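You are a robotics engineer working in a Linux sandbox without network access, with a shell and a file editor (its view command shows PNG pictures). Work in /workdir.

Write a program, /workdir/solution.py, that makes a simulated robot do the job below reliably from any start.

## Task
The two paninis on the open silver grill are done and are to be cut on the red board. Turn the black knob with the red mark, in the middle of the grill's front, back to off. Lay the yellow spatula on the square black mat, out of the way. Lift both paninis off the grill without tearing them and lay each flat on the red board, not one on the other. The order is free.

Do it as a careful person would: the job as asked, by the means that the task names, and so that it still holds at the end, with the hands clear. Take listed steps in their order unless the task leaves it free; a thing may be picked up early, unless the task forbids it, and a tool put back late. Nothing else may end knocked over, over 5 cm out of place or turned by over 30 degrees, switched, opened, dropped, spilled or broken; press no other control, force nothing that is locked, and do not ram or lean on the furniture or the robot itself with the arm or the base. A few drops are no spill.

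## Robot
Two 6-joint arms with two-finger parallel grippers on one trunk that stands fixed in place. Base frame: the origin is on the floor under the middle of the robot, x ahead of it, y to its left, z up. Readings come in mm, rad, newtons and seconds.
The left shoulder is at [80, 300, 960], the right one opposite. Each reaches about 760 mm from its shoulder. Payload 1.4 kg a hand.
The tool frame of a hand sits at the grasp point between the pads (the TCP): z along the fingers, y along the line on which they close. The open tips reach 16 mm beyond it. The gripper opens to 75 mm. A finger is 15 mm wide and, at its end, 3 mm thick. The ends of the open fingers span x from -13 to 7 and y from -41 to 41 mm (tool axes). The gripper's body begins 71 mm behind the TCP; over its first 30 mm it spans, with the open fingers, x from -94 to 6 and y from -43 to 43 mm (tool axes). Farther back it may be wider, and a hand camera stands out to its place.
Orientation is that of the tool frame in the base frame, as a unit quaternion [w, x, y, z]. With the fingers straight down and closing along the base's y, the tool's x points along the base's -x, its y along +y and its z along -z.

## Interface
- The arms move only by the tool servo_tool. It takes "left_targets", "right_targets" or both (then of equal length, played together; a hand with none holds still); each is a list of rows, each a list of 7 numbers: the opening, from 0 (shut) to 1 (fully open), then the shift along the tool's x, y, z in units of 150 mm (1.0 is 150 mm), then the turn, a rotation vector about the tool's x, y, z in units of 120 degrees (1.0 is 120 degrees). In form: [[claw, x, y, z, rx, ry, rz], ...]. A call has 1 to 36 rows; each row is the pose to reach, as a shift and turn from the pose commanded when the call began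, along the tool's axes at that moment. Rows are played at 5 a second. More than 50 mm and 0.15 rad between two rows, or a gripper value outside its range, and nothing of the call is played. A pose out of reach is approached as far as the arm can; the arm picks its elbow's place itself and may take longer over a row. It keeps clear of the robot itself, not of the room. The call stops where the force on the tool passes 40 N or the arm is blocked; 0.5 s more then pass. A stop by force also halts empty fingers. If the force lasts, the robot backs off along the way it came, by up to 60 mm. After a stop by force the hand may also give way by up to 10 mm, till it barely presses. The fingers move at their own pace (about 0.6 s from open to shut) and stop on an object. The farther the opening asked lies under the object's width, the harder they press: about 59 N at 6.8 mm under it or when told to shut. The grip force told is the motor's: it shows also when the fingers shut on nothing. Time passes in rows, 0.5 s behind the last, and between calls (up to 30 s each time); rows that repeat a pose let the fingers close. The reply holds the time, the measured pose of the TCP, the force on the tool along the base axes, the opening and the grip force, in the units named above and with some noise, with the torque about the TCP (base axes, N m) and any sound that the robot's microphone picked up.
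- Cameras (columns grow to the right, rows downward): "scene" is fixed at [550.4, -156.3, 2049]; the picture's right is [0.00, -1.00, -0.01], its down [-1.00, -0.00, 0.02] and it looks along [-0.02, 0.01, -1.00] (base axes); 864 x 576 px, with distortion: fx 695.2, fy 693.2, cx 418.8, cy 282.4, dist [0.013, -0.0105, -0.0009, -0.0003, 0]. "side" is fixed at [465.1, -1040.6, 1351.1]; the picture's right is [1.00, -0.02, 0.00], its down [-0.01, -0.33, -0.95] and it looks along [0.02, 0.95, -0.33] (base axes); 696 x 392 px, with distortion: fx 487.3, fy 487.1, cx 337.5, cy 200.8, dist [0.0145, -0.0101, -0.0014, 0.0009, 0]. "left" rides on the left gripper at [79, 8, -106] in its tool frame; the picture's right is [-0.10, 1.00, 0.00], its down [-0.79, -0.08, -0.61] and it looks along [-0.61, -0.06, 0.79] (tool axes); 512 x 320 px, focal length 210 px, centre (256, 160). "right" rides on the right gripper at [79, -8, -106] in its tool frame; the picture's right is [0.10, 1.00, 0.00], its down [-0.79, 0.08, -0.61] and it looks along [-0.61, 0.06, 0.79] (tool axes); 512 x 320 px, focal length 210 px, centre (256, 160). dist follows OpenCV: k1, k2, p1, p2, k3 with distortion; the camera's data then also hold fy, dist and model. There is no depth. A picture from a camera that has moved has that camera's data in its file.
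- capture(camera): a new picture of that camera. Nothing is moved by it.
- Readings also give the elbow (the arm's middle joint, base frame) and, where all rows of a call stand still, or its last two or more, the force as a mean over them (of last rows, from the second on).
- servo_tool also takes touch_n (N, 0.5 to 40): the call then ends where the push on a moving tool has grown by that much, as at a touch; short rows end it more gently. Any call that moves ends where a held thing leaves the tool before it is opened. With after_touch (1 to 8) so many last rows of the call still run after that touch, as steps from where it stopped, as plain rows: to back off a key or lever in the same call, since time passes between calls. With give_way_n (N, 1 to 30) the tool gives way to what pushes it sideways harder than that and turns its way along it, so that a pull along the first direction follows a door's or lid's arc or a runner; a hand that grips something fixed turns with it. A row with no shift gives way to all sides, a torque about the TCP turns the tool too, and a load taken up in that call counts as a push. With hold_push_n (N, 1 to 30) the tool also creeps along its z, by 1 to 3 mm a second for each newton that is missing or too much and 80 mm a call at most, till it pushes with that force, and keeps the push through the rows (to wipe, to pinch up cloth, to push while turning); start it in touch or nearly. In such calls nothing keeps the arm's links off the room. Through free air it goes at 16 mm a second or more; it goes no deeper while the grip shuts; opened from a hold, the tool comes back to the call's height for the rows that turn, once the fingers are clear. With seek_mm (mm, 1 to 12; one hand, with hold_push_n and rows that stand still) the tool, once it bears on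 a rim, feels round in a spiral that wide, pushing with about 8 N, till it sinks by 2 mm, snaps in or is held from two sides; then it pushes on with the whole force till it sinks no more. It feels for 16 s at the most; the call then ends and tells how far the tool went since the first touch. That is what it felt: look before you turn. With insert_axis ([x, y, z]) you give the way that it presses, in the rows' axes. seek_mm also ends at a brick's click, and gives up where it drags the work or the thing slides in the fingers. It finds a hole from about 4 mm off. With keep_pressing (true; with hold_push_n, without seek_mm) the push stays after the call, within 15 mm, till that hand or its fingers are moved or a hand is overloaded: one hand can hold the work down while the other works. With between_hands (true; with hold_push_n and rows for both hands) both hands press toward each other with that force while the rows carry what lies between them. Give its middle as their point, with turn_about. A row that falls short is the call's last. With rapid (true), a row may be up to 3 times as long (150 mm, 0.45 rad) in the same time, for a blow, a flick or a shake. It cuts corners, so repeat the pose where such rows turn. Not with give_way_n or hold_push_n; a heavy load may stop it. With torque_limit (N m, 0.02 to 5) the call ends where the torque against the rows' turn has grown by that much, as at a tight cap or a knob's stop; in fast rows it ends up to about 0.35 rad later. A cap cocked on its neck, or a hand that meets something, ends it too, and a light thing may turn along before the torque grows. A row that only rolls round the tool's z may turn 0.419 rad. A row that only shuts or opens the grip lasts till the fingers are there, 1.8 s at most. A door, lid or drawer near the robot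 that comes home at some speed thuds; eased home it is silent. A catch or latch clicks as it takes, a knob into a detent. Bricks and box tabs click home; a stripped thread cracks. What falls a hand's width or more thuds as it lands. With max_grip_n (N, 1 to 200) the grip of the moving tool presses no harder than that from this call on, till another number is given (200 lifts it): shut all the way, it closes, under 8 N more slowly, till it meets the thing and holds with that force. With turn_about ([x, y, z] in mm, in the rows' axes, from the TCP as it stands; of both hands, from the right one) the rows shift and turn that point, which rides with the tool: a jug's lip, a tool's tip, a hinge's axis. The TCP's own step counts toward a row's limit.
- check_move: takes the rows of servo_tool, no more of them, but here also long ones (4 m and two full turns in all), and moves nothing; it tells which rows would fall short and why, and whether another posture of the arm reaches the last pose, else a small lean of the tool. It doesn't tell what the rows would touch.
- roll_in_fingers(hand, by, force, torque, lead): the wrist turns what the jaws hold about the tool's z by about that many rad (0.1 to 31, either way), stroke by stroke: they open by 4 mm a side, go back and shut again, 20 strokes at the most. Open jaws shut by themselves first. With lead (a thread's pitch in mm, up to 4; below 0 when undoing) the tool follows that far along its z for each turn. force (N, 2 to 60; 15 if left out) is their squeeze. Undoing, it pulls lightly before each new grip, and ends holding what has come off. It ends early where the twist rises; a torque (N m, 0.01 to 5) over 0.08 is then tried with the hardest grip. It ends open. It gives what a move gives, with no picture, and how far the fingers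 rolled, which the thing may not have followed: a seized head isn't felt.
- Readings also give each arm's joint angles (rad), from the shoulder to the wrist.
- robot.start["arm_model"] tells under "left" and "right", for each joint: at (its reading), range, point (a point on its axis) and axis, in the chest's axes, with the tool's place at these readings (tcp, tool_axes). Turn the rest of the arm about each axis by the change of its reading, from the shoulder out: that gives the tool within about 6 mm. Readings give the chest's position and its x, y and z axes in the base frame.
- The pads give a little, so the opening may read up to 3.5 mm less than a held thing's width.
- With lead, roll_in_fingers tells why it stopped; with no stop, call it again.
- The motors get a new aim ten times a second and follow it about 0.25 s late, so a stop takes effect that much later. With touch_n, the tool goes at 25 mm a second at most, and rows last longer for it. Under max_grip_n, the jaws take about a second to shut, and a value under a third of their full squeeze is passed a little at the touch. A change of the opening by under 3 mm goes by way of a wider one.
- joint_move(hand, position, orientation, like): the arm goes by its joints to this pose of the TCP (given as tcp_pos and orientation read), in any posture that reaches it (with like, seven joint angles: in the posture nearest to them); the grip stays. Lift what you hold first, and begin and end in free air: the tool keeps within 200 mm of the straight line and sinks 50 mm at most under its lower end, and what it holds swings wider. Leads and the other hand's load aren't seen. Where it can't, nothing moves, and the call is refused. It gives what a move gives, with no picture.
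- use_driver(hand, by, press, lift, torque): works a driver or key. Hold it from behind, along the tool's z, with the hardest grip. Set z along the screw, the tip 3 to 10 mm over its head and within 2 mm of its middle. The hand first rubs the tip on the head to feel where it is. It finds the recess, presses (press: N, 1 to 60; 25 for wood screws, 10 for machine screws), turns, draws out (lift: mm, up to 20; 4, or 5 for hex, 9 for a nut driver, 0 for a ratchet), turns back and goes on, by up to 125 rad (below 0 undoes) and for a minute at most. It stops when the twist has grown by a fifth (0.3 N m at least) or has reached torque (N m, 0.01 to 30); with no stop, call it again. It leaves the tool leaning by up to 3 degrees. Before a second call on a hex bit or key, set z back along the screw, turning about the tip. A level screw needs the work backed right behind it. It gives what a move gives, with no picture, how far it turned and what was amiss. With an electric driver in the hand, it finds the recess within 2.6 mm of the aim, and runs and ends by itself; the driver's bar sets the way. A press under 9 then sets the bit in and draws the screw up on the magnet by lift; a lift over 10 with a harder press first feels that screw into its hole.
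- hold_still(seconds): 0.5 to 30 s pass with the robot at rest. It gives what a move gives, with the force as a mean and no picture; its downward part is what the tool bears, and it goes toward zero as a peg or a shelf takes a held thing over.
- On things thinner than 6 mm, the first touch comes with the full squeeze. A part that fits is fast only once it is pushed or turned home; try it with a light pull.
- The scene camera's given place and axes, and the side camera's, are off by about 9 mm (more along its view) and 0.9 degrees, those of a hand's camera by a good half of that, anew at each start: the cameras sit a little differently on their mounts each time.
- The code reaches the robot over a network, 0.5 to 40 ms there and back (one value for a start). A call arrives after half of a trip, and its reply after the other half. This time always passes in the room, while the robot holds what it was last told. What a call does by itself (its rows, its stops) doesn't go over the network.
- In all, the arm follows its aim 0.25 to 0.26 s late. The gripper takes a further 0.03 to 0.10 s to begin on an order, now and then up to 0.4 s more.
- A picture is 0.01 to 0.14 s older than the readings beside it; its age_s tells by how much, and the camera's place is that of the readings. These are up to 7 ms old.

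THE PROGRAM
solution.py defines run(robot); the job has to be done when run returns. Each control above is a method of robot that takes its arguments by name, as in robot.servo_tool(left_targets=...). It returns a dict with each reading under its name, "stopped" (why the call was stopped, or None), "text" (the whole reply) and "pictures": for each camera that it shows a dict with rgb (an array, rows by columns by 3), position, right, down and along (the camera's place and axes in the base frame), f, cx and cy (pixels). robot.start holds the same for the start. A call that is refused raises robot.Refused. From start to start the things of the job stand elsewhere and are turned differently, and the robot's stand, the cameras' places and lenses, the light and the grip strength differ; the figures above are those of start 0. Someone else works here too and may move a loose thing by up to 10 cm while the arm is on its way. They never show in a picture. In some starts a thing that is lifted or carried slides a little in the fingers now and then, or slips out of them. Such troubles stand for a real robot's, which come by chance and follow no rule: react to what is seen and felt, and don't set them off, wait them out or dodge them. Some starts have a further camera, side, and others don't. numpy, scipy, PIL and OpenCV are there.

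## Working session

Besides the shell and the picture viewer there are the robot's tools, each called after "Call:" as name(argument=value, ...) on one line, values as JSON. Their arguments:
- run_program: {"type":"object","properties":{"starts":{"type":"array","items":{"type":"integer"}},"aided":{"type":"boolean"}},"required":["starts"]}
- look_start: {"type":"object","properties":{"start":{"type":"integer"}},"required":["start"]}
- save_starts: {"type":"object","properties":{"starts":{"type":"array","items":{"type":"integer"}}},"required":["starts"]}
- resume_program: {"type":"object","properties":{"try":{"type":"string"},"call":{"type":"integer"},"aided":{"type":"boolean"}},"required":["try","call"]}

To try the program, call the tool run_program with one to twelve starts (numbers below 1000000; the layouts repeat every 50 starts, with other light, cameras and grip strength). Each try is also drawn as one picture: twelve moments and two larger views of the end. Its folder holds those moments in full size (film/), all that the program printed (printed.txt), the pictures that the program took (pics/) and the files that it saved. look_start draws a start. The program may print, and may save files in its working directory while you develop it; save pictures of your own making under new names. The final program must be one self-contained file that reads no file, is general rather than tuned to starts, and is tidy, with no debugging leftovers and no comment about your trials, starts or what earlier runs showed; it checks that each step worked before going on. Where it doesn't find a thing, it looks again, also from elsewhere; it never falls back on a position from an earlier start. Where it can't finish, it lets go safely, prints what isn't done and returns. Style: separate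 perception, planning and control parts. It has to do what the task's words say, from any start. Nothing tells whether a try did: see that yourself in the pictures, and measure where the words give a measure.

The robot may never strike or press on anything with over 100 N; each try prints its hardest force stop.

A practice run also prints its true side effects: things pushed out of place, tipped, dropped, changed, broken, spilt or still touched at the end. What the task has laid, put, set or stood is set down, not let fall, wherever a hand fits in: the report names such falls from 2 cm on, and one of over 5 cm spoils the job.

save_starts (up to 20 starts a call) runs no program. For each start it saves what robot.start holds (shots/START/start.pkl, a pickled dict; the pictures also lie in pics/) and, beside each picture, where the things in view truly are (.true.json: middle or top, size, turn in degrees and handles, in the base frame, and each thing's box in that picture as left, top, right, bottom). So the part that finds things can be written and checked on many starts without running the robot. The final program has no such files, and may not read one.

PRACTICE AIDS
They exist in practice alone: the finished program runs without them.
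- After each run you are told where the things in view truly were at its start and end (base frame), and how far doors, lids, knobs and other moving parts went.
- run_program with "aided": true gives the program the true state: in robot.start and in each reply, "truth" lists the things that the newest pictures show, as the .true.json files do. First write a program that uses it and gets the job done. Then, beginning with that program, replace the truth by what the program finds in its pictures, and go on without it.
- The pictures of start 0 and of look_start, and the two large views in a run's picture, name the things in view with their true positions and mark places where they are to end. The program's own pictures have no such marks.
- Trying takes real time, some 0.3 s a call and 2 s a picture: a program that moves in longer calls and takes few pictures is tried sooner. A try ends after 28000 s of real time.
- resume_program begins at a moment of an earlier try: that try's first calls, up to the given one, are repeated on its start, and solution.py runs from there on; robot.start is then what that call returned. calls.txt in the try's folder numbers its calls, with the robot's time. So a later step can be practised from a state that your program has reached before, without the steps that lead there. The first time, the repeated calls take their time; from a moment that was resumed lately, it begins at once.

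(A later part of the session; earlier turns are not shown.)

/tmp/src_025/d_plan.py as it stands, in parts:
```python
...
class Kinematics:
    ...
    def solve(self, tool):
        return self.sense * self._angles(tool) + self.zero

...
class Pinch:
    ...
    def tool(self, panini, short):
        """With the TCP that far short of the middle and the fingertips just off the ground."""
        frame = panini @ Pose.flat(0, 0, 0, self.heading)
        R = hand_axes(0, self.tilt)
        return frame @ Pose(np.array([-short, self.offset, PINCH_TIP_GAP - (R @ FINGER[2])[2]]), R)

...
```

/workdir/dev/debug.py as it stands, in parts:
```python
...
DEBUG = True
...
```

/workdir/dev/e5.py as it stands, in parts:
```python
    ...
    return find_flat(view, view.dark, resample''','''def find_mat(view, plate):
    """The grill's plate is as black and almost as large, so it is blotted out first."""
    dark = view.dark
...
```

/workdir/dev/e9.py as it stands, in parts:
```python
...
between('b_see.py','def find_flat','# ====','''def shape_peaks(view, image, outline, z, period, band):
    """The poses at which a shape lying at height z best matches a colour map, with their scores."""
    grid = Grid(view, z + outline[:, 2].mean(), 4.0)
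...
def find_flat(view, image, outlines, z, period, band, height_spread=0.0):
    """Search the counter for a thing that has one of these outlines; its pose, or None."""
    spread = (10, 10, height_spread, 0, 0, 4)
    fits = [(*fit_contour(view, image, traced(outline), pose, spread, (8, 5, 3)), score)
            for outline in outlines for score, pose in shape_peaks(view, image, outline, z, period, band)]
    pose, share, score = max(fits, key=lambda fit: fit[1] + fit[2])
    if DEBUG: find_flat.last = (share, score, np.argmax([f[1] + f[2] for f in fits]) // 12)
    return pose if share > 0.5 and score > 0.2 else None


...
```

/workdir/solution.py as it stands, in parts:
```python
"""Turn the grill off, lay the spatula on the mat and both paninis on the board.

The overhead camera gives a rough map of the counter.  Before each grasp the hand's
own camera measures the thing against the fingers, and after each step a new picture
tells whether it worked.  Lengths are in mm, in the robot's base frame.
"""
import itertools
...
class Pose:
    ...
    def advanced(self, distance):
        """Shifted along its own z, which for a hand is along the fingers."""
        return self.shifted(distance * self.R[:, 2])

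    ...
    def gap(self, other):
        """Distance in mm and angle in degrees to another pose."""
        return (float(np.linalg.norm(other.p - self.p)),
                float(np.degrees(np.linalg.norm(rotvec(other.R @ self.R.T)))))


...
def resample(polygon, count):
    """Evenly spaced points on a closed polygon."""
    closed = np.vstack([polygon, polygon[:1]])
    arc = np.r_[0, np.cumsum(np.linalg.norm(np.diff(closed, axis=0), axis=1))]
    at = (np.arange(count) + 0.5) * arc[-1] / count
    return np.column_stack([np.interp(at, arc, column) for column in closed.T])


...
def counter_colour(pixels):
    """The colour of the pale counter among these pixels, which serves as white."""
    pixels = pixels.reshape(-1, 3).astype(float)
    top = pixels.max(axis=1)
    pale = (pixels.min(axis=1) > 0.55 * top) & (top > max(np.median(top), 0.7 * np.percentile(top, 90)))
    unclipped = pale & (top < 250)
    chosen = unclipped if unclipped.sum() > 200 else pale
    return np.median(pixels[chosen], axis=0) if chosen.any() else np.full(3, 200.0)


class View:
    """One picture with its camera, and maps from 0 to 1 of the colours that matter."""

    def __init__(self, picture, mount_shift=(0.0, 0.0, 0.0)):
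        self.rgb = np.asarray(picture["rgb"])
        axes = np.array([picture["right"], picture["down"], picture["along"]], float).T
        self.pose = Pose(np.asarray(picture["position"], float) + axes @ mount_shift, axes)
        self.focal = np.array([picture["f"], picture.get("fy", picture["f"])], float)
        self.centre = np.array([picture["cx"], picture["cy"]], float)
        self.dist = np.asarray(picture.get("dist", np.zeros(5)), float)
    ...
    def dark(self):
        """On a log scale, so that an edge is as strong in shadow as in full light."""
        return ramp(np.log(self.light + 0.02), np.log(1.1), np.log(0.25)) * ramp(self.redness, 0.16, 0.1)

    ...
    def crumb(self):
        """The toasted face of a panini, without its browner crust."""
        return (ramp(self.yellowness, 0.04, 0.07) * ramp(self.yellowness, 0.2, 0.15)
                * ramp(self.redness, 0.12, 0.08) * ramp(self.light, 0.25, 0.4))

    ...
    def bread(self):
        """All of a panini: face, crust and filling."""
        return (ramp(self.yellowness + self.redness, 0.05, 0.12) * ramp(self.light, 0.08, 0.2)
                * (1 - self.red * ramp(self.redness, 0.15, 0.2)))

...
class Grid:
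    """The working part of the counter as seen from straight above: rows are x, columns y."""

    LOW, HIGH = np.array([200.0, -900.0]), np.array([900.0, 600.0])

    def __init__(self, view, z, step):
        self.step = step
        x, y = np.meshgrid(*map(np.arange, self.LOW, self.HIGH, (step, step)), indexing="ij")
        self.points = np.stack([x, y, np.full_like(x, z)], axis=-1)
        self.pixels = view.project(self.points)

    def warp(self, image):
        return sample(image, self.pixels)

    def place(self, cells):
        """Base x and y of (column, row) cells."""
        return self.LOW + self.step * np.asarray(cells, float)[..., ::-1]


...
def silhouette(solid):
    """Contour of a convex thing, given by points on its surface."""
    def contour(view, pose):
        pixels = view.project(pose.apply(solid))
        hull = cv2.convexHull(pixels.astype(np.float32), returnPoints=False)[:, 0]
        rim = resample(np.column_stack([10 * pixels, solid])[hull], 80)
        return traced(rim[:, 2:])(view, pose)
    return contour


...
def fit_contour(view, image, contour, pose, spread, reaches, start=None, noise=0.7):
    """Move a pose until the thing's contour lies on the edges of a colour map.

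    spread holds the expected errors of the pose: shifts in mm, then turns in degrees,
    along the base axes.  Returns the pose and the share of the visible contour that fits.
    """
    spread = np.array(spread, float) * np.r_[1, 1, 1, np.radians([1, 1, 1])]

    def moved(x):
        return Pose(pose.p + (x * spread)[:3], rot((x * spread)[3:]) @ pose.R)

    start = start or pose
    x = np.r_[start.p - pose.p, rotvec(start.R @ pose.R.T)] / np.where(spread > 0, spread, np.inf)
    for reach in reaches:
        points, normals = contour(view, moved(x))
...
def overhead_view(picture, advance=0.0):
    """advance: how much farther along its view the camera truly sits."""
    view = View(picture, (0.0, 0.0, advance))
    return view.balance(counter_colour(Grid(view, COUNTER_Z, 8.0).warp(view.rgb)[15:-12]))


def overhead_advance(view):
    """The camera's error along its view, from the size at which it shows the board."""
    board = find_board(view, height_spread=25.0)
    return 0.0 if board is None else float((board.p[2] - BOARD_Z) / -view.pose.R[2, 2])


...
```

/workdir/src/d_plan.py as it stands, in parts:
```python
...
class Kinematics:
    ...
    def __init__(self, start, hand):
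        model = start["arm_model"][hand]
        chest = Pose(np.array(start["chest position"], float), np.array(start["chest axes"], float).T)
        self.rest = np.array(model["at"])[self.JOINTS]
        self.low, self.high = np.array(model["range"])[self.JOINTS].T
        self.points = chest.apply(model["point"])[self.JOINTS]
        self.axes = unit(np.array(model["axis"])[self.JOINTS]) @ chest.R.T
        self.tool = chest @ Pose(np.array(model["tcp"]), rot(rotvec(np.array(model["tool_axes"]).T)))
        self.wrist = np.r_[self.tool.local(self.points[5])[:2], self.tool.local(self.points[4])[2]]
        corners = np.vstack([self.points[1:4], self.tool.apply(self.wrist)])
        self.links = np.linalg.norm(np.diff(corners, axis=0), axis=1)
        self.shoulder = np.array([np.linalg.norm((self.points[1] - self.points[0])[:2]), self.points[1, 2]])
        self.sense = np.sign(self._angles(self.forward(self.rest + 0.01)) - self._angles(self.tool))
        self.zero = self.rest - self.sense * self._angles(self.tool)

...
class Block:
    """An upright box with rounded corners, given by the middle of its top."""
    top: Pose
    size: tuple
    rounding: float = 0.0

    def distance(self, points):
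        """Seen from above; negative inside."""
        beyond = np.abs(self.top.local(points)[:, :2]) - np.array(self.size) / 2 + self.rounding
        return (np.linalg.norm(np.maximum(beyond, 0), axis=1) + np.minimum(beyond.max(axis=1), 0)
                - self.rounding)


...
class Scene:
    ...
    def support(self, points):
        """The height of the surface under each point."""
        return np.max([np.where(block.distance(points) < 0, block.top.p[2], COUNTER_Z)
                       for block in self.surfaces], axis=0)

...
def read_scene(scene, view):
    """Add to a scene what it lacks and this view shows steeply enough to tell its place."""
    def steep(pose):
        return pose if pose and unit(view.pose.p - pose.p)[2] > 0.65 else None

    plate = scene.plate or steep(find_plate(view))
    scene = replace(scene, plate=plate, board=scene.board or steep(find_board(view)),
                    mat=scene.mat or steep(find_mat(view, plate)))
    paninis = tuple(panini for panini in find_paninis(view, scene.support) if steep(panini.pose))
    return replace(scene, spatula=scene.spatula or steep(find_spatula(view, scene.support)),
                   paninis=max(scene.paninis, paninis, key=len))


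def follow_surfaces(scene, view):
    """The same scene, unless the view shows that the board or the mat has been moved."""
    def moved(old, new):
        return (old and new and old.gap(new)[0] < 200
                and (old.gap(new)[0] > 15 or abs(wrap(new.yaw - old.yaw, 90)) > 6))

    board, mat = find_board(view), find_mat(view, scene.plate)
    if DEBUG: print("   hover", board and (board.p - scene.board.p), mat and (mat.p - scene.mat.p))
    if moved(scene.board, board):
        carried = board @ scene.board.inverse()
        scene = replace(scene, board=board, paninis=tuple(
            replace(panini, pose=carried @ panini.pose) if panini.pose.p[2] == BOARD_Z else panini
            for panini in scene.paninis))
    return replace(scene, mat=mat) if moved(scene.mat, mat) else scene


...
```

```bash
cd /workdir; cat > src/a_head.py <<'E'
"""Turn the grill off, lay the spatula on the mat and both paninis on the board.

The overhead camera gives a rough map of the counter.  Before each grasp the hand's
own camera measures the thing against the fingers, and after each step a new picture
tells whether it worked.  Lengths are in mm, in the robot's base frame.
"""
import itertools
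from collections import Counter
from contextlib import suppress
from dataclasses import dataclass, replace
from functools import partial

import cv2
import numpy as np
from scipy.ndimage import gaussian_filter1d, minimum_filter1d
from scipy.spatial.transform import Rotation

# ======================================================================================
# Sizes of the room, the things and the hand
# ======================================================================================

COUNTER_FRONT, COUNTER_Z = 315.0, 910.0
BOARD_SIZE, BOARD_Z = (379.0, 259.0), COUNTER_Z + 11
MAT_SIZE, MAT_Z = (301.0, 291.0), COUNTER_Z + 6
PLATE_SIZE, PLATE_Z = (240.0, 314.0), COUNTER_Z + 94       # the grill's black cooking plate
PANINI_THICKNESS = 40.0

# The grill's casing with its knobs, and its open lid: middle of the top, from the plate, and size.
GRILL_PARTS = (((0, 0, -20), (286, 334)), ((210, 0, 330), (170, 390)))

# The middle knob in the frame of the plate: its disc's centre and its axis (inward).
KNOB_OFFSET = np.array([-123.0, 2.0, -48.0])
KNOB_AXIS = np.array([0.985, 0.0, -0.174])
KNOB_RADIUS, KNOB_BAR_HEIGHT = 18.5, 18.0
PANEL_HEIGHT = 69.3         # of the grill's front, which bears the knobs

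# The spatula as it lies: place along it (blade positive), half width, height.
SPATULA_PROFILE = np.array([
    [-155, 3, 4], [-150, 9, 5], [-140, 12, 7], [-110, 13, 13], [-70, 13, 21],
    [-30, 10.5, 28], [0, 9, 31], [20, 9, 29], [36, 10.5, 22], [50, 17, 15],
    [62, 28, 9], [72, 35, 5], [110, 37, 4], [150, 35, 6], [155, 31, 6]], float)
SPATULA_PARTS = (((-45, 0, 35), (220, 28)), ((105, 0, 12), (100, 74)))
SPATULA_FEET = np.array([[85.0, 0, 0], [-135.0, 0, 0]])
SPATULA_MIDDLE = np.array([0, 0, 16.5])
SPATULA_NECK, SPATULA_HANDLE = np.array([-10.0, 0, 27.0]), np.array([-60.0, 0, 17.0])

# In tool axes: a finger's rim, with y counted outward from its pad, and the hand's camera.
FINGER = np.array([[-58, 0, -62], [-9.5, 0, 12], [5.5, 0, 15.6], [5.5, 2.5, 15.6],
                   [6, 7, -12], [6, 23, -49], [6, 24, -62]])
CAMERA = np.array([79.0, 0.0, -106.0])
MAX_OPENING = 75.0

# How the things are held.
KNOB_SLANT = 20.0           # degrees between the fingers and the knob's axis
KNOB_TIP_GAP = 7.0          # from the fingertips to the knob's disc
PINCH_TIP_GAP = 6.0         # from the fingertips to what a panini lies on
PINCH_SEAT = 48.0           # from the TCP to a panini's middle once it fills the open jaws
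PINCH_PUSH = 33.0           # the hand goes on to here, so that it surely does
ELBOW_ROOM = 12.0           # a panini that is nearer to another thing may be leaning on it
SPATULA_LIFT, SPATULA_HOVER, PANINI_LIFT = 45.0, 35.0, 50.0
KNOB_OPENING, SPATULA_OPENING = 26.0, 48.0
KNOB_GRIP, SPATULA_GRIP = 20.0, 30.0        # N
PANINI_TOUCH, PANINI_GRIP = 8.0, 12.0       # N, to feel its width and to carry it


# ======================================================================================
# Geometry
# ======================================================================================

UP = np.array([0.0, 0.0, 1.0])


def rot(vector):
    return Rotation.from_rotvec(vector).as_matrix()


def rotvec(matrix):
    return Rotation.from_matrix(matrix).as_rotvec()


def turn(axis, degrees):
    return rot(np.asarray(axis, float) * np.radians(degrees))


def unit(vector):
    return vector / np.linalg.norm(vector, axis=-1, keepdims=True)


def wrap(degrees, period=360.0):
    return (degrees + period / 2) % period - period / 2


@dataclass(frozen=True)
class Pose:
    p: np.ndarray
    R: np.ndarray

    @staticmethod
    def flat(x, y, z, yaw):
        return Pose(np.array([x, y, z], float), turn(UP, yaw))

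    @property
    def yaw(self):
        return float(np.degrees(np.arctan2(self.R[1, 0], self.R[0, 0])))

    def apply(self, points):
        return np.asarray(points, float) @ self.R.T + self.p

    def local(self, points):
        return (np.asarray(points, float) - self.p) @ self.R

    def __matmul__(self, other):
        return Pose(self.apply(other.p), self.R @ other.R)

    def inverse(self):
        return Pose(-self.R.T @ self.p, self.R.T)

    def shifted(self, shift):
        return Pose(self.p + shift, self.R)

    def advanced(self, distance):
        """Shifted along its own z, which for a hand is along the fingers."""
        return self.shifted(distance * self.R[:, 2])

    def at_height(self, z):
        return self.shifted(UP * (z - self.p[2]))

    def toward(self, other, share):
        return Pose(self.p + share * (other.p - self.p),
                    rot(share * rotvec(other.R @ self.R.T)) @ self.R)

    def gap(self, other):
        """Distance in mm and angle in degrees to another pose."""
        return (float(np.linalg.norm(other.p - self.p)),
                float(np.degrees(np.linalg.norm(rotvec(other.R @ self.R.T)))))


@dataclass(frozen=True)
class Block:
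    """An upright box with rounded corners, given by the middle of its top."""
    top: Pose
    size: tuple
    rounding: float = 0.0

    def distance(self, points):
        """Seen from above; negative inside."""
        beyond = np.abs(self.top.local(points)[:, :2]) - np.array(self.size) / 2 + self.rounding
        return (np.linalg.norm(np.maximum(beyond, 0), axis=1) + np.minimum(beyond.max(axis=1), 0)
                - self.rounding)


def resample(polygon, count):
    """Evenly spaced points on a closed polygon."""
    closed = np.vstack([polygon, polygon[:1]])
    arc = np.r_[0, np.cumsum(np.linalg.norm(np.diff(closed, axis=0), axis=1))]
    at = (np.arange(count) + 0.5) * arc[-1] / count
    return np.column_stack([np.interp(at, arc, column) for column in closed.T])


def rectangle(size):
    corners = np.array([[1, 1, 0], [-1, 1, 0], [-1, -1, 0], [1, -1, 0]]) * np.r_[size, 0] / 2
    return resample(corners, 120)


# ======================================================================================
# The map of the counter
# ======================================================================================

COUNTER = Block(Pose.flat(COUNTER_FRONT + 350, 0, COUNTER_Z, 0), (700, 3000))

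SPATULA_OUTLINE = resample(np.vstack([SPATULA_PROFILE, SPATULA_PROFILE[::-1] * [1, -1, 1]]), 140)

# The spatula can rest face up, on its back or on either edge: its poses in a level frame.
SPATULA_LIES = [Pose(SPATULA_MIDDLE - R @ SPATULA_MIDDLE, R)
                for R in (turn([1, 0, 0], roll) for roll in (0, 180, 127, -127))]


@dataclass(frozen=True)
class Knob:
    pose: Pose              # at the middle of its disc: x inward along its axis, z toward off
    angle: float            # degrees clockwise from off
    lit: bool               # its red mark glows while the grill is on

    @property
    def off(self):
        return abs(self.angle) < 6 and not self.lit


@dataclass(frozen=True)
class Panini:
    pose: Pose              # at the middle of its underside, x along its length
    outline: np.ndarray     # in that frame

    @property
    def footprint(self):
        return self.pose.apply(self.outline)

    @property
    def block(self):
        size = np.ptp(self.outline, axis=0)[:2] + 4
        return Block(self.pose.shifted(UP * PANINI_THICKNESS), tuple(size), size[1] / 2)


@dataclass(frozen=True)
class Scene:
    """Where the things lie; None for those that have not been found."""
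    plate: Pose = None
    board: Pose = None
    mat: Pose = None
    spatula: Pose = None
    paninis: tuple = ()

    @property
    def complete(self):
        return all((self.plate, self.board, self.mat, self.spatula)) and len(self.paninis) == 2

    @property
    def surfaces(self):
        known = ((self.plate, PLATE_SIZE), (self.board, BOARD_SIZE), (self.mat, MAT_SIZE))
        return [COUNTER] + [Block(pose, size) for pose, size in known if pose]

    @property
    def obstacles(self):
        blocks = self.surfaces + [panini.block for panini in self.paninis]
        for pose, parts in ((self.plate, GRILL_PARTS), (self.spatula, SPATULA_PARTS)):
            if pose:
                blocks += [Block(pose @ Pose.flat(*top, 0), size) for top, size in parts]
        return blocks

    def support(self, points):
        """The height of the surface under each point."""
        return np.max([np.where(block.distance(points) < 0, block.top.p[2], COUNTER_Z)
                       for block in self.surfaces], axis=0)

    def rested(self, spatula):
        """A spatula's pose at the height at which its blade and its handle bear it."""
        soles = [self.support(spatula.apply(SPATULA_FEET + [along, 0, 0])) for along in (-20, 20)]
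        return spatula.at_height(np.max(soles, axis=0).mean())

    def without(self, panini):
        return replace(self, paninis=tuple(other for other in self.paninis if other is not panini))
E
cat > src/b_see.py <<'E'


# ======================================================================================
# Perception: pictures, colours and contours
# ======================================================================================

def ramp(values, low, high):
    return np.clip((values - low) / (high - low), 0, 1).astype(np.float32)


def sample(image, pixels):
    pixels = pixels.astype(np.float32)
    return cv2.remap(image, pixels[..., 0], pixels[..., 1], cv2.INTER_LINEAR)


def counter_colour(pixels):
    """The colour of the pale counter among these pixels, which serves as white."""
    pixels = pixels.reshape(-1, 3).astype(float)
    top = pixels.max(axis=1)
    bright = top > max(np.median(top), 0.7 * np.percentile(top, 90))
    pale = bright & (pixels.min(axis=1) > 0.55 * top)
    unclipped = pale & (top < 250)
    chosen = unclipped if unclipped.sum() > 200 else pale
    return np.median(pixels[chosen], axis=0) if chosen.any() else np.full(3, 200.0)


class View:
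    """One picture with its camera, and maps from 0 to 1 of the colours that matter."""

    def __init__(self, picture, mount_shift=(0.0, 0.0, 0.0)):
        self.rgb = np.asarray(picture["rgb"])
        axes = np.array([picture["right"], picture["down"], picture["along"]], float).T
        self.pose = Pose(np.asarray(picture["position"], float) + axes @ mount_shift, axes)
        self.focal = np.array([picture["f"], picture.get("fy", picture["f"])], float)
        self.centre = np.array([picture["cx"], picture["cy"]], float)
        self.dist = np.asarray(picture.get("dist", np.zeros(5)), float)
        self.visible = np.ones(self.rgb.shape[:2], np.float32)
        self.light = self.yellowness = self.redness = None

    def balance(self, white):
        """Work out the colours, given what white looks like in this picture."""
        r, g, b = np.moveaxis(self.rgb / white, 2, 0)
        total = r + g + b + 0.15
        self.light = (total / 3 - 0.05).astype(np.float32)
        self.yellowness = cv2.GaussianBlur((g - b) / total, (0, 0), 0.6)
        self.redness = cv2.GaussianBlur((r - g) / total, (0, 0), 0.6)
        return self

    @property
    def dark(self):
        """On a log scale, so that an edge is as strong in shadow as in full light."""
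        shade = ramp(np.log(self.light + 0.02), np.log(1.1), np.log(0.25))
        return shade * ramp(self.redness, 0.16, 0.1)

    @property
    def red(self):
        return ramp(self.redness, 0.08, 0.16) * ramp(self.yellowness, 0.06, 0.03)

    @property
    def yellow(self):
        return ramp(self.yellowness - 0.5 * self.redness, 0.1, 0.17)

    @property
    def crumb(self):
        """The toasted face of a panini, without its browner crust."""
        return (ramp(self.yellowness, 0.04, 0.07) * ramp(self.yellowness, 0.2, 0.15)
                * ramp(self.redness, 0.12, 0.08) * ramp(self.light, 0.25, 0.4))

    @property
    def bread(self):
        """All of a panini: face, crust and filling."""
        return (ramp(self.yellowness + self.redness, 0.05, 0.12) * ramp(self.light, 0.08, 0.2)
                * (1 - self.red * ramp(self.redness, 0.15, 0.2)))

    def project(self, points):
        local = self.pose.local(points)
        x, y = np.moveaxis(local[..., :2] / np.maximum(local[..., 2:], 1.0), -1, 0)
        k1, k2, p1, p2, k3 = self.dist
        r2 = np.minimum(x * x + y * y, 4.0)
        gain = 1 + r2 * (k1 + r2 * (k2 + r2 * k3))
        bent = np.stack([x * gain + 2 * p1 * x * y + p2 * (r2 + 2 * x * x),
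                         y * gain + 2 * p2 * x * y + p1 * (r2 + 2 * y * y)], axis=-1)
        return bent * self.focal + self.centre


class Grid:
    """The working part of the counter as seen from straight above: rows are x, columns y."""

    LOW, HIGH = np.array([200.0, -900.0]), np.array([900.0, 600.0])

    def __init__(self, view, z, step):
        self.step = step
        x, y = np.meshgrid(*map(np.arange, self.LOW, self.HIGH, (step, step)), indexing="ij")
        self.points = np.stack([x, y, np.full_like(x, z)], axis=-1)
        self.pixels = view.project(self.points)

    def warp(self, image):
        return sample(image, self.pixels)

    def place(self, cells):
        """Base x and y of (column, row) cells."""
        return self.LOW + self.step * np.asarray(cells, float)[..., ::-1]


def outward_normals(pixels):
    along = unit(np.roll(pixels, -1, axis=0) - np.roll(pixels, 1, axis=0))
    winding = np.sign(cv2.contourArea(pixels.astype(np.float32), oriented=True))
    return winding * along[:, ::-1] * [1, -1]


def traced(*outlines):
    """Contour of a thin thing: its outlines themselves, with their normals in the picture."""
    def contour(view, pose):
        normals = [outward_normals(view.project(pose.apply(outline))) for outline in outlines]
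        return np.vstack(outlines), np.vstack(normals)
    return contour


def silhouette(solid):
    """Contour of a convex thing, given by points on its surface."""
    def contour(view, pose):
        pixels = view.project(pose.apply(solid))
        hull = cv2.convexHull(pixels.astype(np.float32), returnPoints=False)[:, 0]
        rim = resample(np.column_stack([10 * pixels, solid])[hull], 80)
        return traced(rim[:, 2:])(view, pose)
    return contour


def find_edges(view, image, pixels, normals, reach):
    """Along each normal: offset and strength of the best step down, and whether it is in sight."""
    offsets = np.arange(-reach - 1.5, reach + 1.6, 0.5)
    line = pixels[:, None] + offsets[:, None] * normals[:, None]
    values, clear = sample(image, line), sample(view.visible, line) > 0.9
    steps = (values[:, :-6] - values[:, 6:]) * clear[:, :-6] * clear[:, 6:]
    offsets = offsets[3:-3]
    best = offsets[np.argmax(steps * np.exp(-0.5 * (offsets / reach) ** 2), axis=1)]
    near = np.maximum(steps, 0) ** 2 * (np.abs(offsets - best[:, None]) <= 2) + 1e-9
    strength = np.sqrt(near.max(axis=1))
    return (near * offsets).sum(axis=1) / near.sum(axis=1), strength, clear[:, len(clear[0]) // 2]


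def fit_contour(view, image, contour, pose, spread, reaches, start=None):
    """Move a pose until the thing's contour lies on the edges of a colour map.

    spread holds the expected errors of the pose: shifts in mm, then turns in degrees,
    along the base axes.  reaches tells how many pixels far each round seeks the edges.
    Returns the pose and the share of the visible contour that fits.
    """
    spread = np.array(spread, float) * np.r_[1, 1, 1, np.radians([1, 1, 1])]

    def moved(x):
        return Pose(pose.p + (x * spread)[:3], rot((x * spread)[3:]) @ pose.R)

    start = start or pose
    x = np.r_[start.p - pose.p, rotvec(start.R @ pose.R.T)] / np.where(spread > 0, spread, np.inf)
    for reach in reaches:
        points, normals = contour(view, moved(x))
        pixels = view.project(moved(x).apply(points))
        offsets, strength, seen = find_edges(view, image, pixels, normals, reach)
        nudged = np.array([view.project(moved(x + e).apply(points)) for e in 0.01 * np.eye(6)])
        slopes = ((nudged - pixels) * normals).sum(axis=2).T / 0.01
        trust = ramp(strength, 0.1, 0.5) * 41 / len(points)
        step = np.zeros(6)
        for width in (reach, reach / 2, max(reach / 4, 1.0)):
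            misses = offsets - slopes @ step
            weights = trust / (1 + (misses / width) ** 2) ** 2
            step = np.linalg.solve(slopes.T @ (weights[:, None] * slopes) + np.eye(6),
                                   slopes.T @ (weights * offsets) - x)
        x = x + step
    fits = (strength > 0.2) & (np.abs(misses) < 2.0)
    return moved(x), fits.sum() / max(seen.sum(), 0.4 * len(seen))


def search_contour(view, image, contour, guess, spread, shifts, favoured=lambda pose: False):
    """The best fit from first guesses that are shifted across the view by these lengths."""
    fit = partial(fit_contour, view, image, contour, guess, spread)
    fits = [fit((12, 8, 5, 3), guess.shifted(view.pose.R[:, :2] @ shift))
            for shift in itertools.product(shifts, shifts)]
    best, _ = max(fits, key=lambda result: result[1] + 0.3 * favoured(result[0]))
    return fit((5, 3, 3), best)


# ======================================================================================
# Perception: mapping the counter from above
# ======================================================================================

def overhead_view(picture, advance=0.0):
    """advance: how much farther along its view the camera truly sits."""
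    view = View(picture, (0.0, 0.0, advance))
    return view.balance(counter_colour(Grid(view, COUNTER_Z, 8.0).warp(view.rgb)[15:-12]))


def overhead_advance(view):
    """The camera's error along its view, from the size at which it shows the board."""
    board = find_board(view, height_spread=25.0)
    return 0.0 if board is None else float((board.p[2] - BOARD_Z) / -view.pose.R[2, 2])


def shape_peaks(view, image, outline, z, period, band):
    """The poses at which a shape lying at height z best matches a colour map, with their scores."""
    grid = Grid(view, z + outline[:, 2].mean(), 4.0)
    half = int((np.linalg.norm(outline[:, :2], axis=1).max() + band) / grid.step) + 2
    plan = cv2.copyMakeBorder(grid.warp(image), half, half, half, half, cv2.BORDER_REPLICATE)
    brush = cv2.getStructuringElement(cv2.MORPH_ELLIPSE, (2 * int(band / grid.step) + 1,) * 2)
    peaks = []
    for yaw in np.arange(-period / 2, period / 2, 3.0):
        shape = np.zeros((2 * half + 1,) * 2, np.uint8)
        corners = (outline @ turn(UP, yaw).T)[:, 1::-1] / grid.step + half
        cv2.fillPoly(shape, [np.round(corners * 16).astype(np.int32)], 1, shift=4)
        inner, outer = shape - cv2.erode(shape, brush), cv2.dilate(shape, brush) - shape
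        template = (inner / inner.sum() - outer / outer.sum()).astype(np.float32)
        _, score, _, cell = cv2.minMaxLoc(cv2.matchTemplate(plan, template, cv2.TM_CCORR))
        peaks.append((score, Pose.flat(*grid.place(cell), z, yaw)))
    return sorted(peaks, key=lambda peak: -peak[0])[:12]


def find_flat(view, image, outlines, z, period, band, height_spread=0.0):
    """Search the counter for a thing that has one of these outlines; its pose, or None.

    It looks the same every period degrees, and stands out over a band that wide on its rim.
    """
    spread = (10, 10, height_spread, 0, 0, 4)
    fits = [(*fit_contour(view, image, traced(outline), pose, spread, (8, 5, 3)), score)
            for outline in outlines
            for score, pose in shape_peaks(view, image, outline, z, period, band)]
    pose, share, score = max(fits, key=lambda fit: fit[1] + fit[2])
    if DEBUG: find_flat.last = (share, score, np.argmax([f[1] + f[2] for f in fits]) // 12)
    return pose if share > 0.5 and score > 0.2 else None


def find_board(view, height_spread=0.0):
    return find_flat(view, view.red, [rectangle(BOARD_SIZE)], BOARD_Z, 180, 28, height_spread)


def find_plate(view):
    return find_flat(view, view.dark, [rectangle(PLATE_SIZE)], PLATE_Z, 180, 24)


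def find_mat(view, plate):
    """The grill's plate is as black and almost as large, so it is blotted out first."""
    dark = view.dark
    if plate:
        blot = view.project(plate.apply(0.8 * rectangle(PLATE_SIZE)))
        cv2.fillPoly(dark, [blot.astype(np.int32)], 0)
    pose = find_flat(view, dark, [rectangle(MAT_SIZE)], MAT_Z, 180, 28)
    return None if plate and pose and pose.gap(plate)[0] < 250 else pose


def find_spatula(view, scene):
    outlines = [lie.apply(SPATULA_OUTLINE) for lie in SPATULA_LIES]
    pose = find_flat(view, view.yellow, outlines, MAT_Z, 360, 12)
    return pose and scene.rested(pose)


def find_paninis(view, scene):
    """Each toasted face of the right size, at the height of a panini on what lies under it."""
    grid = Grid(view, PLATE_Z, 1.5)
    faces = (cv2.GaussianBlur(grid.warp(view.crumb), (0, 0), 1.0) > 0.5).astype(np.uint8)
    faces = cv2.morphologyEx(faces, cv2.MORPH_CLOSE, np.ones((2, 2), np.uint8))
    brush = cv2.getStructuringElement(cv2.MORPH_ELLIPSE, (21, 21))
    faces = cv2.morphologyEx(faces, cv2.MORPH_OPEN, brush)
    eye, paninis = view.pose.p, []
    for contour in cv2.findContours(faces, cv2.RETR_EXTERNAL, cv2.CHAIN_APPROX_NONE)[0]:
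        rays = np.insert(grid.place(contour[:, 0]), 2, PLATE_Z, axis=1) - eye
        floor = PLATE_Z
        for _ in range(3):
            top = eye + rays * (floor + PANINI_THICKNESS - eye[2]) / rays[:, 2:]
            floor = scene.support(top.mean(axis=0, keepdims=True))[0]
        m = cv2.moments(top[:, :2].astype(np.float32))
        if not 4500 < m["m00"] < 13000:
            continue
        yaw = np.degrees(np.arctan2(2 * m["mu11"], m["mu20"] - m["mu02"])) / 2
        pose = Pose.flat(m["m10"] / m["m00"], m["m01"] / m["m00"], floor, yaw)
        outline = resample(pose.local(top) * [1, 1, 0], 192).reshape(48, 4, 3).mean(axis=1)
        paninis.append(Panini(pose, outline))
    return paninis


def read_scene(scene, view):
    """Add to a scene what it lacks and this view shows steeply enough to tell its place."""
    def steep(pose):
        return pose if pose and unit(view.pose.p - pose.p)[2] > 0.65 else None

    plate = scene.plate or steep(find_plate(view))
    scene = replace(scene, plate=plate, board=scene.board or steep(find_board(view)),
                    mat=scene.mat or steep(find_mat(view, plate)))
    paninis = tuple(panini for panini in find_paninis(view, scene) if steep(panini.pose))
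    return replace(scene, spatula=scene.spatula or steep(find_spatula(view, scene)),
                   paninis=max(scene.paninis, paninis, key=len))


def follow_surfaces(scene, view):
    """The same scene, unless the view shows that the board or the mat has been moved."""
    def moved(old, new):
        return (old and new and old.gap(new)[0] < 200
                and (old.gap(new)[0] > 15 or abs(wrap(new.yaw - old.yaw, 90)) > 6))

    board, mat = find_board(view), find_mat(view, scene.plate)
    if DEBUG: print("   hover", board and (board.p - scene.board.p), mat and (mat.p - scene.mat.p))
    if moved(scene.board, board):
        spin = Pose.flat(0, 0, 0, wrap(board.yaw - scene.board.yaw, 180))
        carried = spin.shifted(board.p - spin.apply(scene.board.p))
        scene = replace(scene, board=board, paninis=tuple(
            replace(panini, pose=carried @ panini.pose) if panini.pose.p[2] == BOARD_Z else panini
            for panini in scene.paninis))
    return replace(scene, mat=mat) if moved(scene.mat, mat) else scene
E
cat > src/c_hand.py <<'E'


# ======================================================================================
# Perception: measuring with the hand cameras
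# ======================================================================================

def finger_rims(opening):
    return [(FINGER + [0, opening / 2, 0]) * [1, side, 1] for side in (1, -1)]


class HandCamera:
    """Takes its white from the counter and its true place from the fingers that it shows."""

    def __init__(self, picture, tool, opening):
        view = View(picture)
        grid = Grid(view, COUNTER_Z, 4.0)
        x, y = np.moveaxis(grid.points[..., :2] - tool.p[:2], -1, 0)
        ahead = (np.abs(x - 150) < 70) & (np.abs(y) < 330)
        self.white = counter_colour(grid.warp(view.rgb)[ahead])
        self.shades, self.mount_shift = [], np.zeros(3)
        self.learn_mount(picture, tool, opening)

    def view(self, picture, tool, opening):
        """The picture, with what the hand itself hides marked as out of sight."""
        self.learn_mount(picture, tool, opening)
        view = View(picture, self.mount_shift).balance(self.white)
        body = np.array(list(itertools.product((6, -94), (-45, 45), (-54, -80))))
        hidden = np.zeros(view.visible.shape, np.uint8)
        for part in (*finger_rims(opening), body):
            pixels = view.project(tool.apply(part)).astype(np.int32)
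            cv2.fillConvexPoly(hidden, cv2.convexHull(pixels), 1)
        view.visible = 1.0 - cv2.dilate(hidden, np.ones((5, 5), np.uint8)).astype(np.float32)
        return view

    def learn_mount(self, picture, tool, opening):
        """In the mean of several pictures the open fingers stay sharp and the rest fades."""
        if opening < MAX_OPENING - 2:
            return
        view = View(picture)
        self.shades.append(-np.log(view.rgb.mean(axis=2, dtype=np.float32) + 8))
        fingers = traced(*[resample(rim, 80) for rim in finger_rims(opening)])
        seen, share = search_contour(view, np.mean(self.shades, axis=0), fingers, tool,
                                     (4, 4, 4, 0.1, 0.1, 0.1), (-6, 0, 6))
        if DEBUG: self.share = share
        if share > 0.3:
            self.mount_shift = (tool.p - seen.p) @ view.pose.R


def knob_pose(plate):
    """Where the middle knob is to be expected on a grill with this plate."""
    axes = np.column_stack([KNOB_AXIS, [0, 1, 0], np.cross(KNOB_AXIS, [0, 1, 0])])
    return plate @ Pose(KNOB_OFFSET, axes)


def panel_patch(view, image, knob, height):
    """A map as seen on a plane in front of the knob's disc, with the places left and up of it."""
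    left, up = np.meshgrid(np.arange(-110, 110, 0.5), np.arange(-70, 70, 0.5))
    pixels = view.project(knob.apply(np.stack([np.full_like(up, -height), left, up], axis=-1)))
    clear = cv2.erode(sample(view.visible, pixels), np.ones((9, 9), np.uint8)) > 0.9
    return sample(image, pixels), clear, left, up


def line_direction(patch, region, left, up, angles):
    """Of these angles, clockwise from up, the one along which a patch has the straightest edges."""
    to_up, to_left = (slope[region] for slope in np.gradient(cv2.GaussianBlur(patch, (0, 0), 1.5)))
    left, up = left[region], up[region]

    def sharpness(angle):
        c, s = np.cos(np.radians(angle)), np.sin(np.radians(angle))
        lines = (10 * (left * c + up * s) + 1500).astype(int)
        sums = np.bincount(lines, to_left * c + to_up * s, 3000)
        return (gaussian_filter1d(sums, 5.0) ** 2).sum()

    return float(max(angles, key=sharpness))


def corrected_range(view, knob):
    """Move the knob along the line of sight until the grill's front shows at its true height."""
    patch, clear, left, up = panel_patch(view, view.light, knob, 0.0)
    clear &= np.abs(left) < 90
    counts, up = clear.sum(axis=1), up[:, 0]
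    slope = np.gradient(gaussian_filter1d((patch * clear).sum(axis=1) / np.maximum(counts, 1), 1.5))
    slope *= minimum_filter1d(counts, 9) > 20
    top = np.argmin(slope * (np.abs(up - 34) < 6))
    bottom = np.argmax(slope * (np.abs(up + 37) < 6))
    scale = PANEL_HEIGHT / max(up[top] - up[bottom], 1.0)
    return knob.shifted((scale - 1) * (knob.p - view.pose.p)) if abs(scale - 1) < 0.09 else knob


def measure_knob(view, guess, shifts=(0,)):
    """The black disc near a guess, preferring one that bears a red mark; or None."""
    bearings = np.linspace(0, 2 * np.pi, 48, endpoint=False)
    rim = traced(KNOB_RADIUS * np.column_stack([0 * bearings, np.sin(bearings), np.cos(bearings)]))
    shade, mark = np.log(view.light + 0.05), ramp(view.redness, 0.12, 0.25)

    def glows(pose):
        patch, _, left, up = panel_patch(view, mark, pose, KNOB_BAR_HEIGHT)
        return patch[np.hypot(left, up) < KNOB_RADIUS].sum() > 20

    pose, share = search_contour(view, ramp(shade, -0.3, -1.9), rim, guess,
                                 (12, 12, 12, 0, 0, 0), shifts, favoured=glows)
    if DEBUG: print(f"   knob share {share:.2f} {pose.p}", end=" ")
    if share < 0.5:
        return None
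    patch, clear, left, up = panel_patch(view, shade, pose, 0.0)
    casing = line_direction(patch, clear & (np.abs(up) > 29), left, up, np.arange(80, 100, 0.5))
    pose = corrected_range(view, pose @ Pose(np.zeros(3), turn([1, 0, 0], casing - 90)))
    patch, clear, left, up = panel_patch(view, shade, pose, 0.7 * KNOB_BAR_HEIGHT)
    angle = line_direction(patch, clear & (np.hypot(left, up) < 14), left, up, range(-45, 135))
    if DEBUG: print(f"{pose.p} casing {casing - 90:.1f} angle {angle:.1f} lit {glows(pose)}")
    return Knob(pose, angle, glows(pose))


def measure_spatula(view, guess):
    """Its level frame, true above all where it is held, and whether it is face up; or None."""
    fits = []
    for rolled, lie in enumerate(SPATULA_LIES):
        pose, share = search_contour(view, view.yellow, traced(lie.apply(SPATULA_OUTLINE)), guess,
                                     (12, 12, 7, 3, 3, 4), (-15, 0, 15))
        spot = lie.apply(SPATULA_HANDLE if rolled else SPATULA_NECK)
        level = Pose.flat(0, 0, 0, pose.yaw)
        level = level.shifted(pose.apply(spot) - level.apply(spot * [1, 0, 1]))
        fits.append((share, level, not rolled))
    if DEBUG: print("   spatula share", '/'.join(f"{100 * f[0]:.0f}" for f in fits), max(fits, key=lambda f: f[0])[1].p - guess.p)
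    share, level, face_up = max(fits, key=lambda fit: fit[0])
    return (level, face_up) if share > 0.55 else None


def measure_panini(view, guess, end):
    """Where it lies, true above all at that end; or None.

    Its picture tells the bearing well, but the range only roughly.
    """
    solid = np.vstack([guess.outline + UP * z for z in (1.0, PANINI_THICKNESS - 1.0)])
    pose, share = search_contour(view, view.bread, silhouette(solid), guess.pose,
                                 (8, 8, 6, 2, 2, 3), (-12, 0, 12))
    shift, sight = pose.apply(end) - guess.pose.apply(end), unit(pose.apply(end) - view.pose.p)
    farther = shift @ sight
    if DEBUG: print(f"   panini share {share:.2f} {shift} farther {farther:.1f} {np.degrees(rotvec(pose.R @ guess.pose.R.T))}")
    if share < 0.6 or abs(farther) > 35:
        return None
    return guess.pose.shifted(shift - 0.6 * farther * sight)
E
```

```text
(no output)
```

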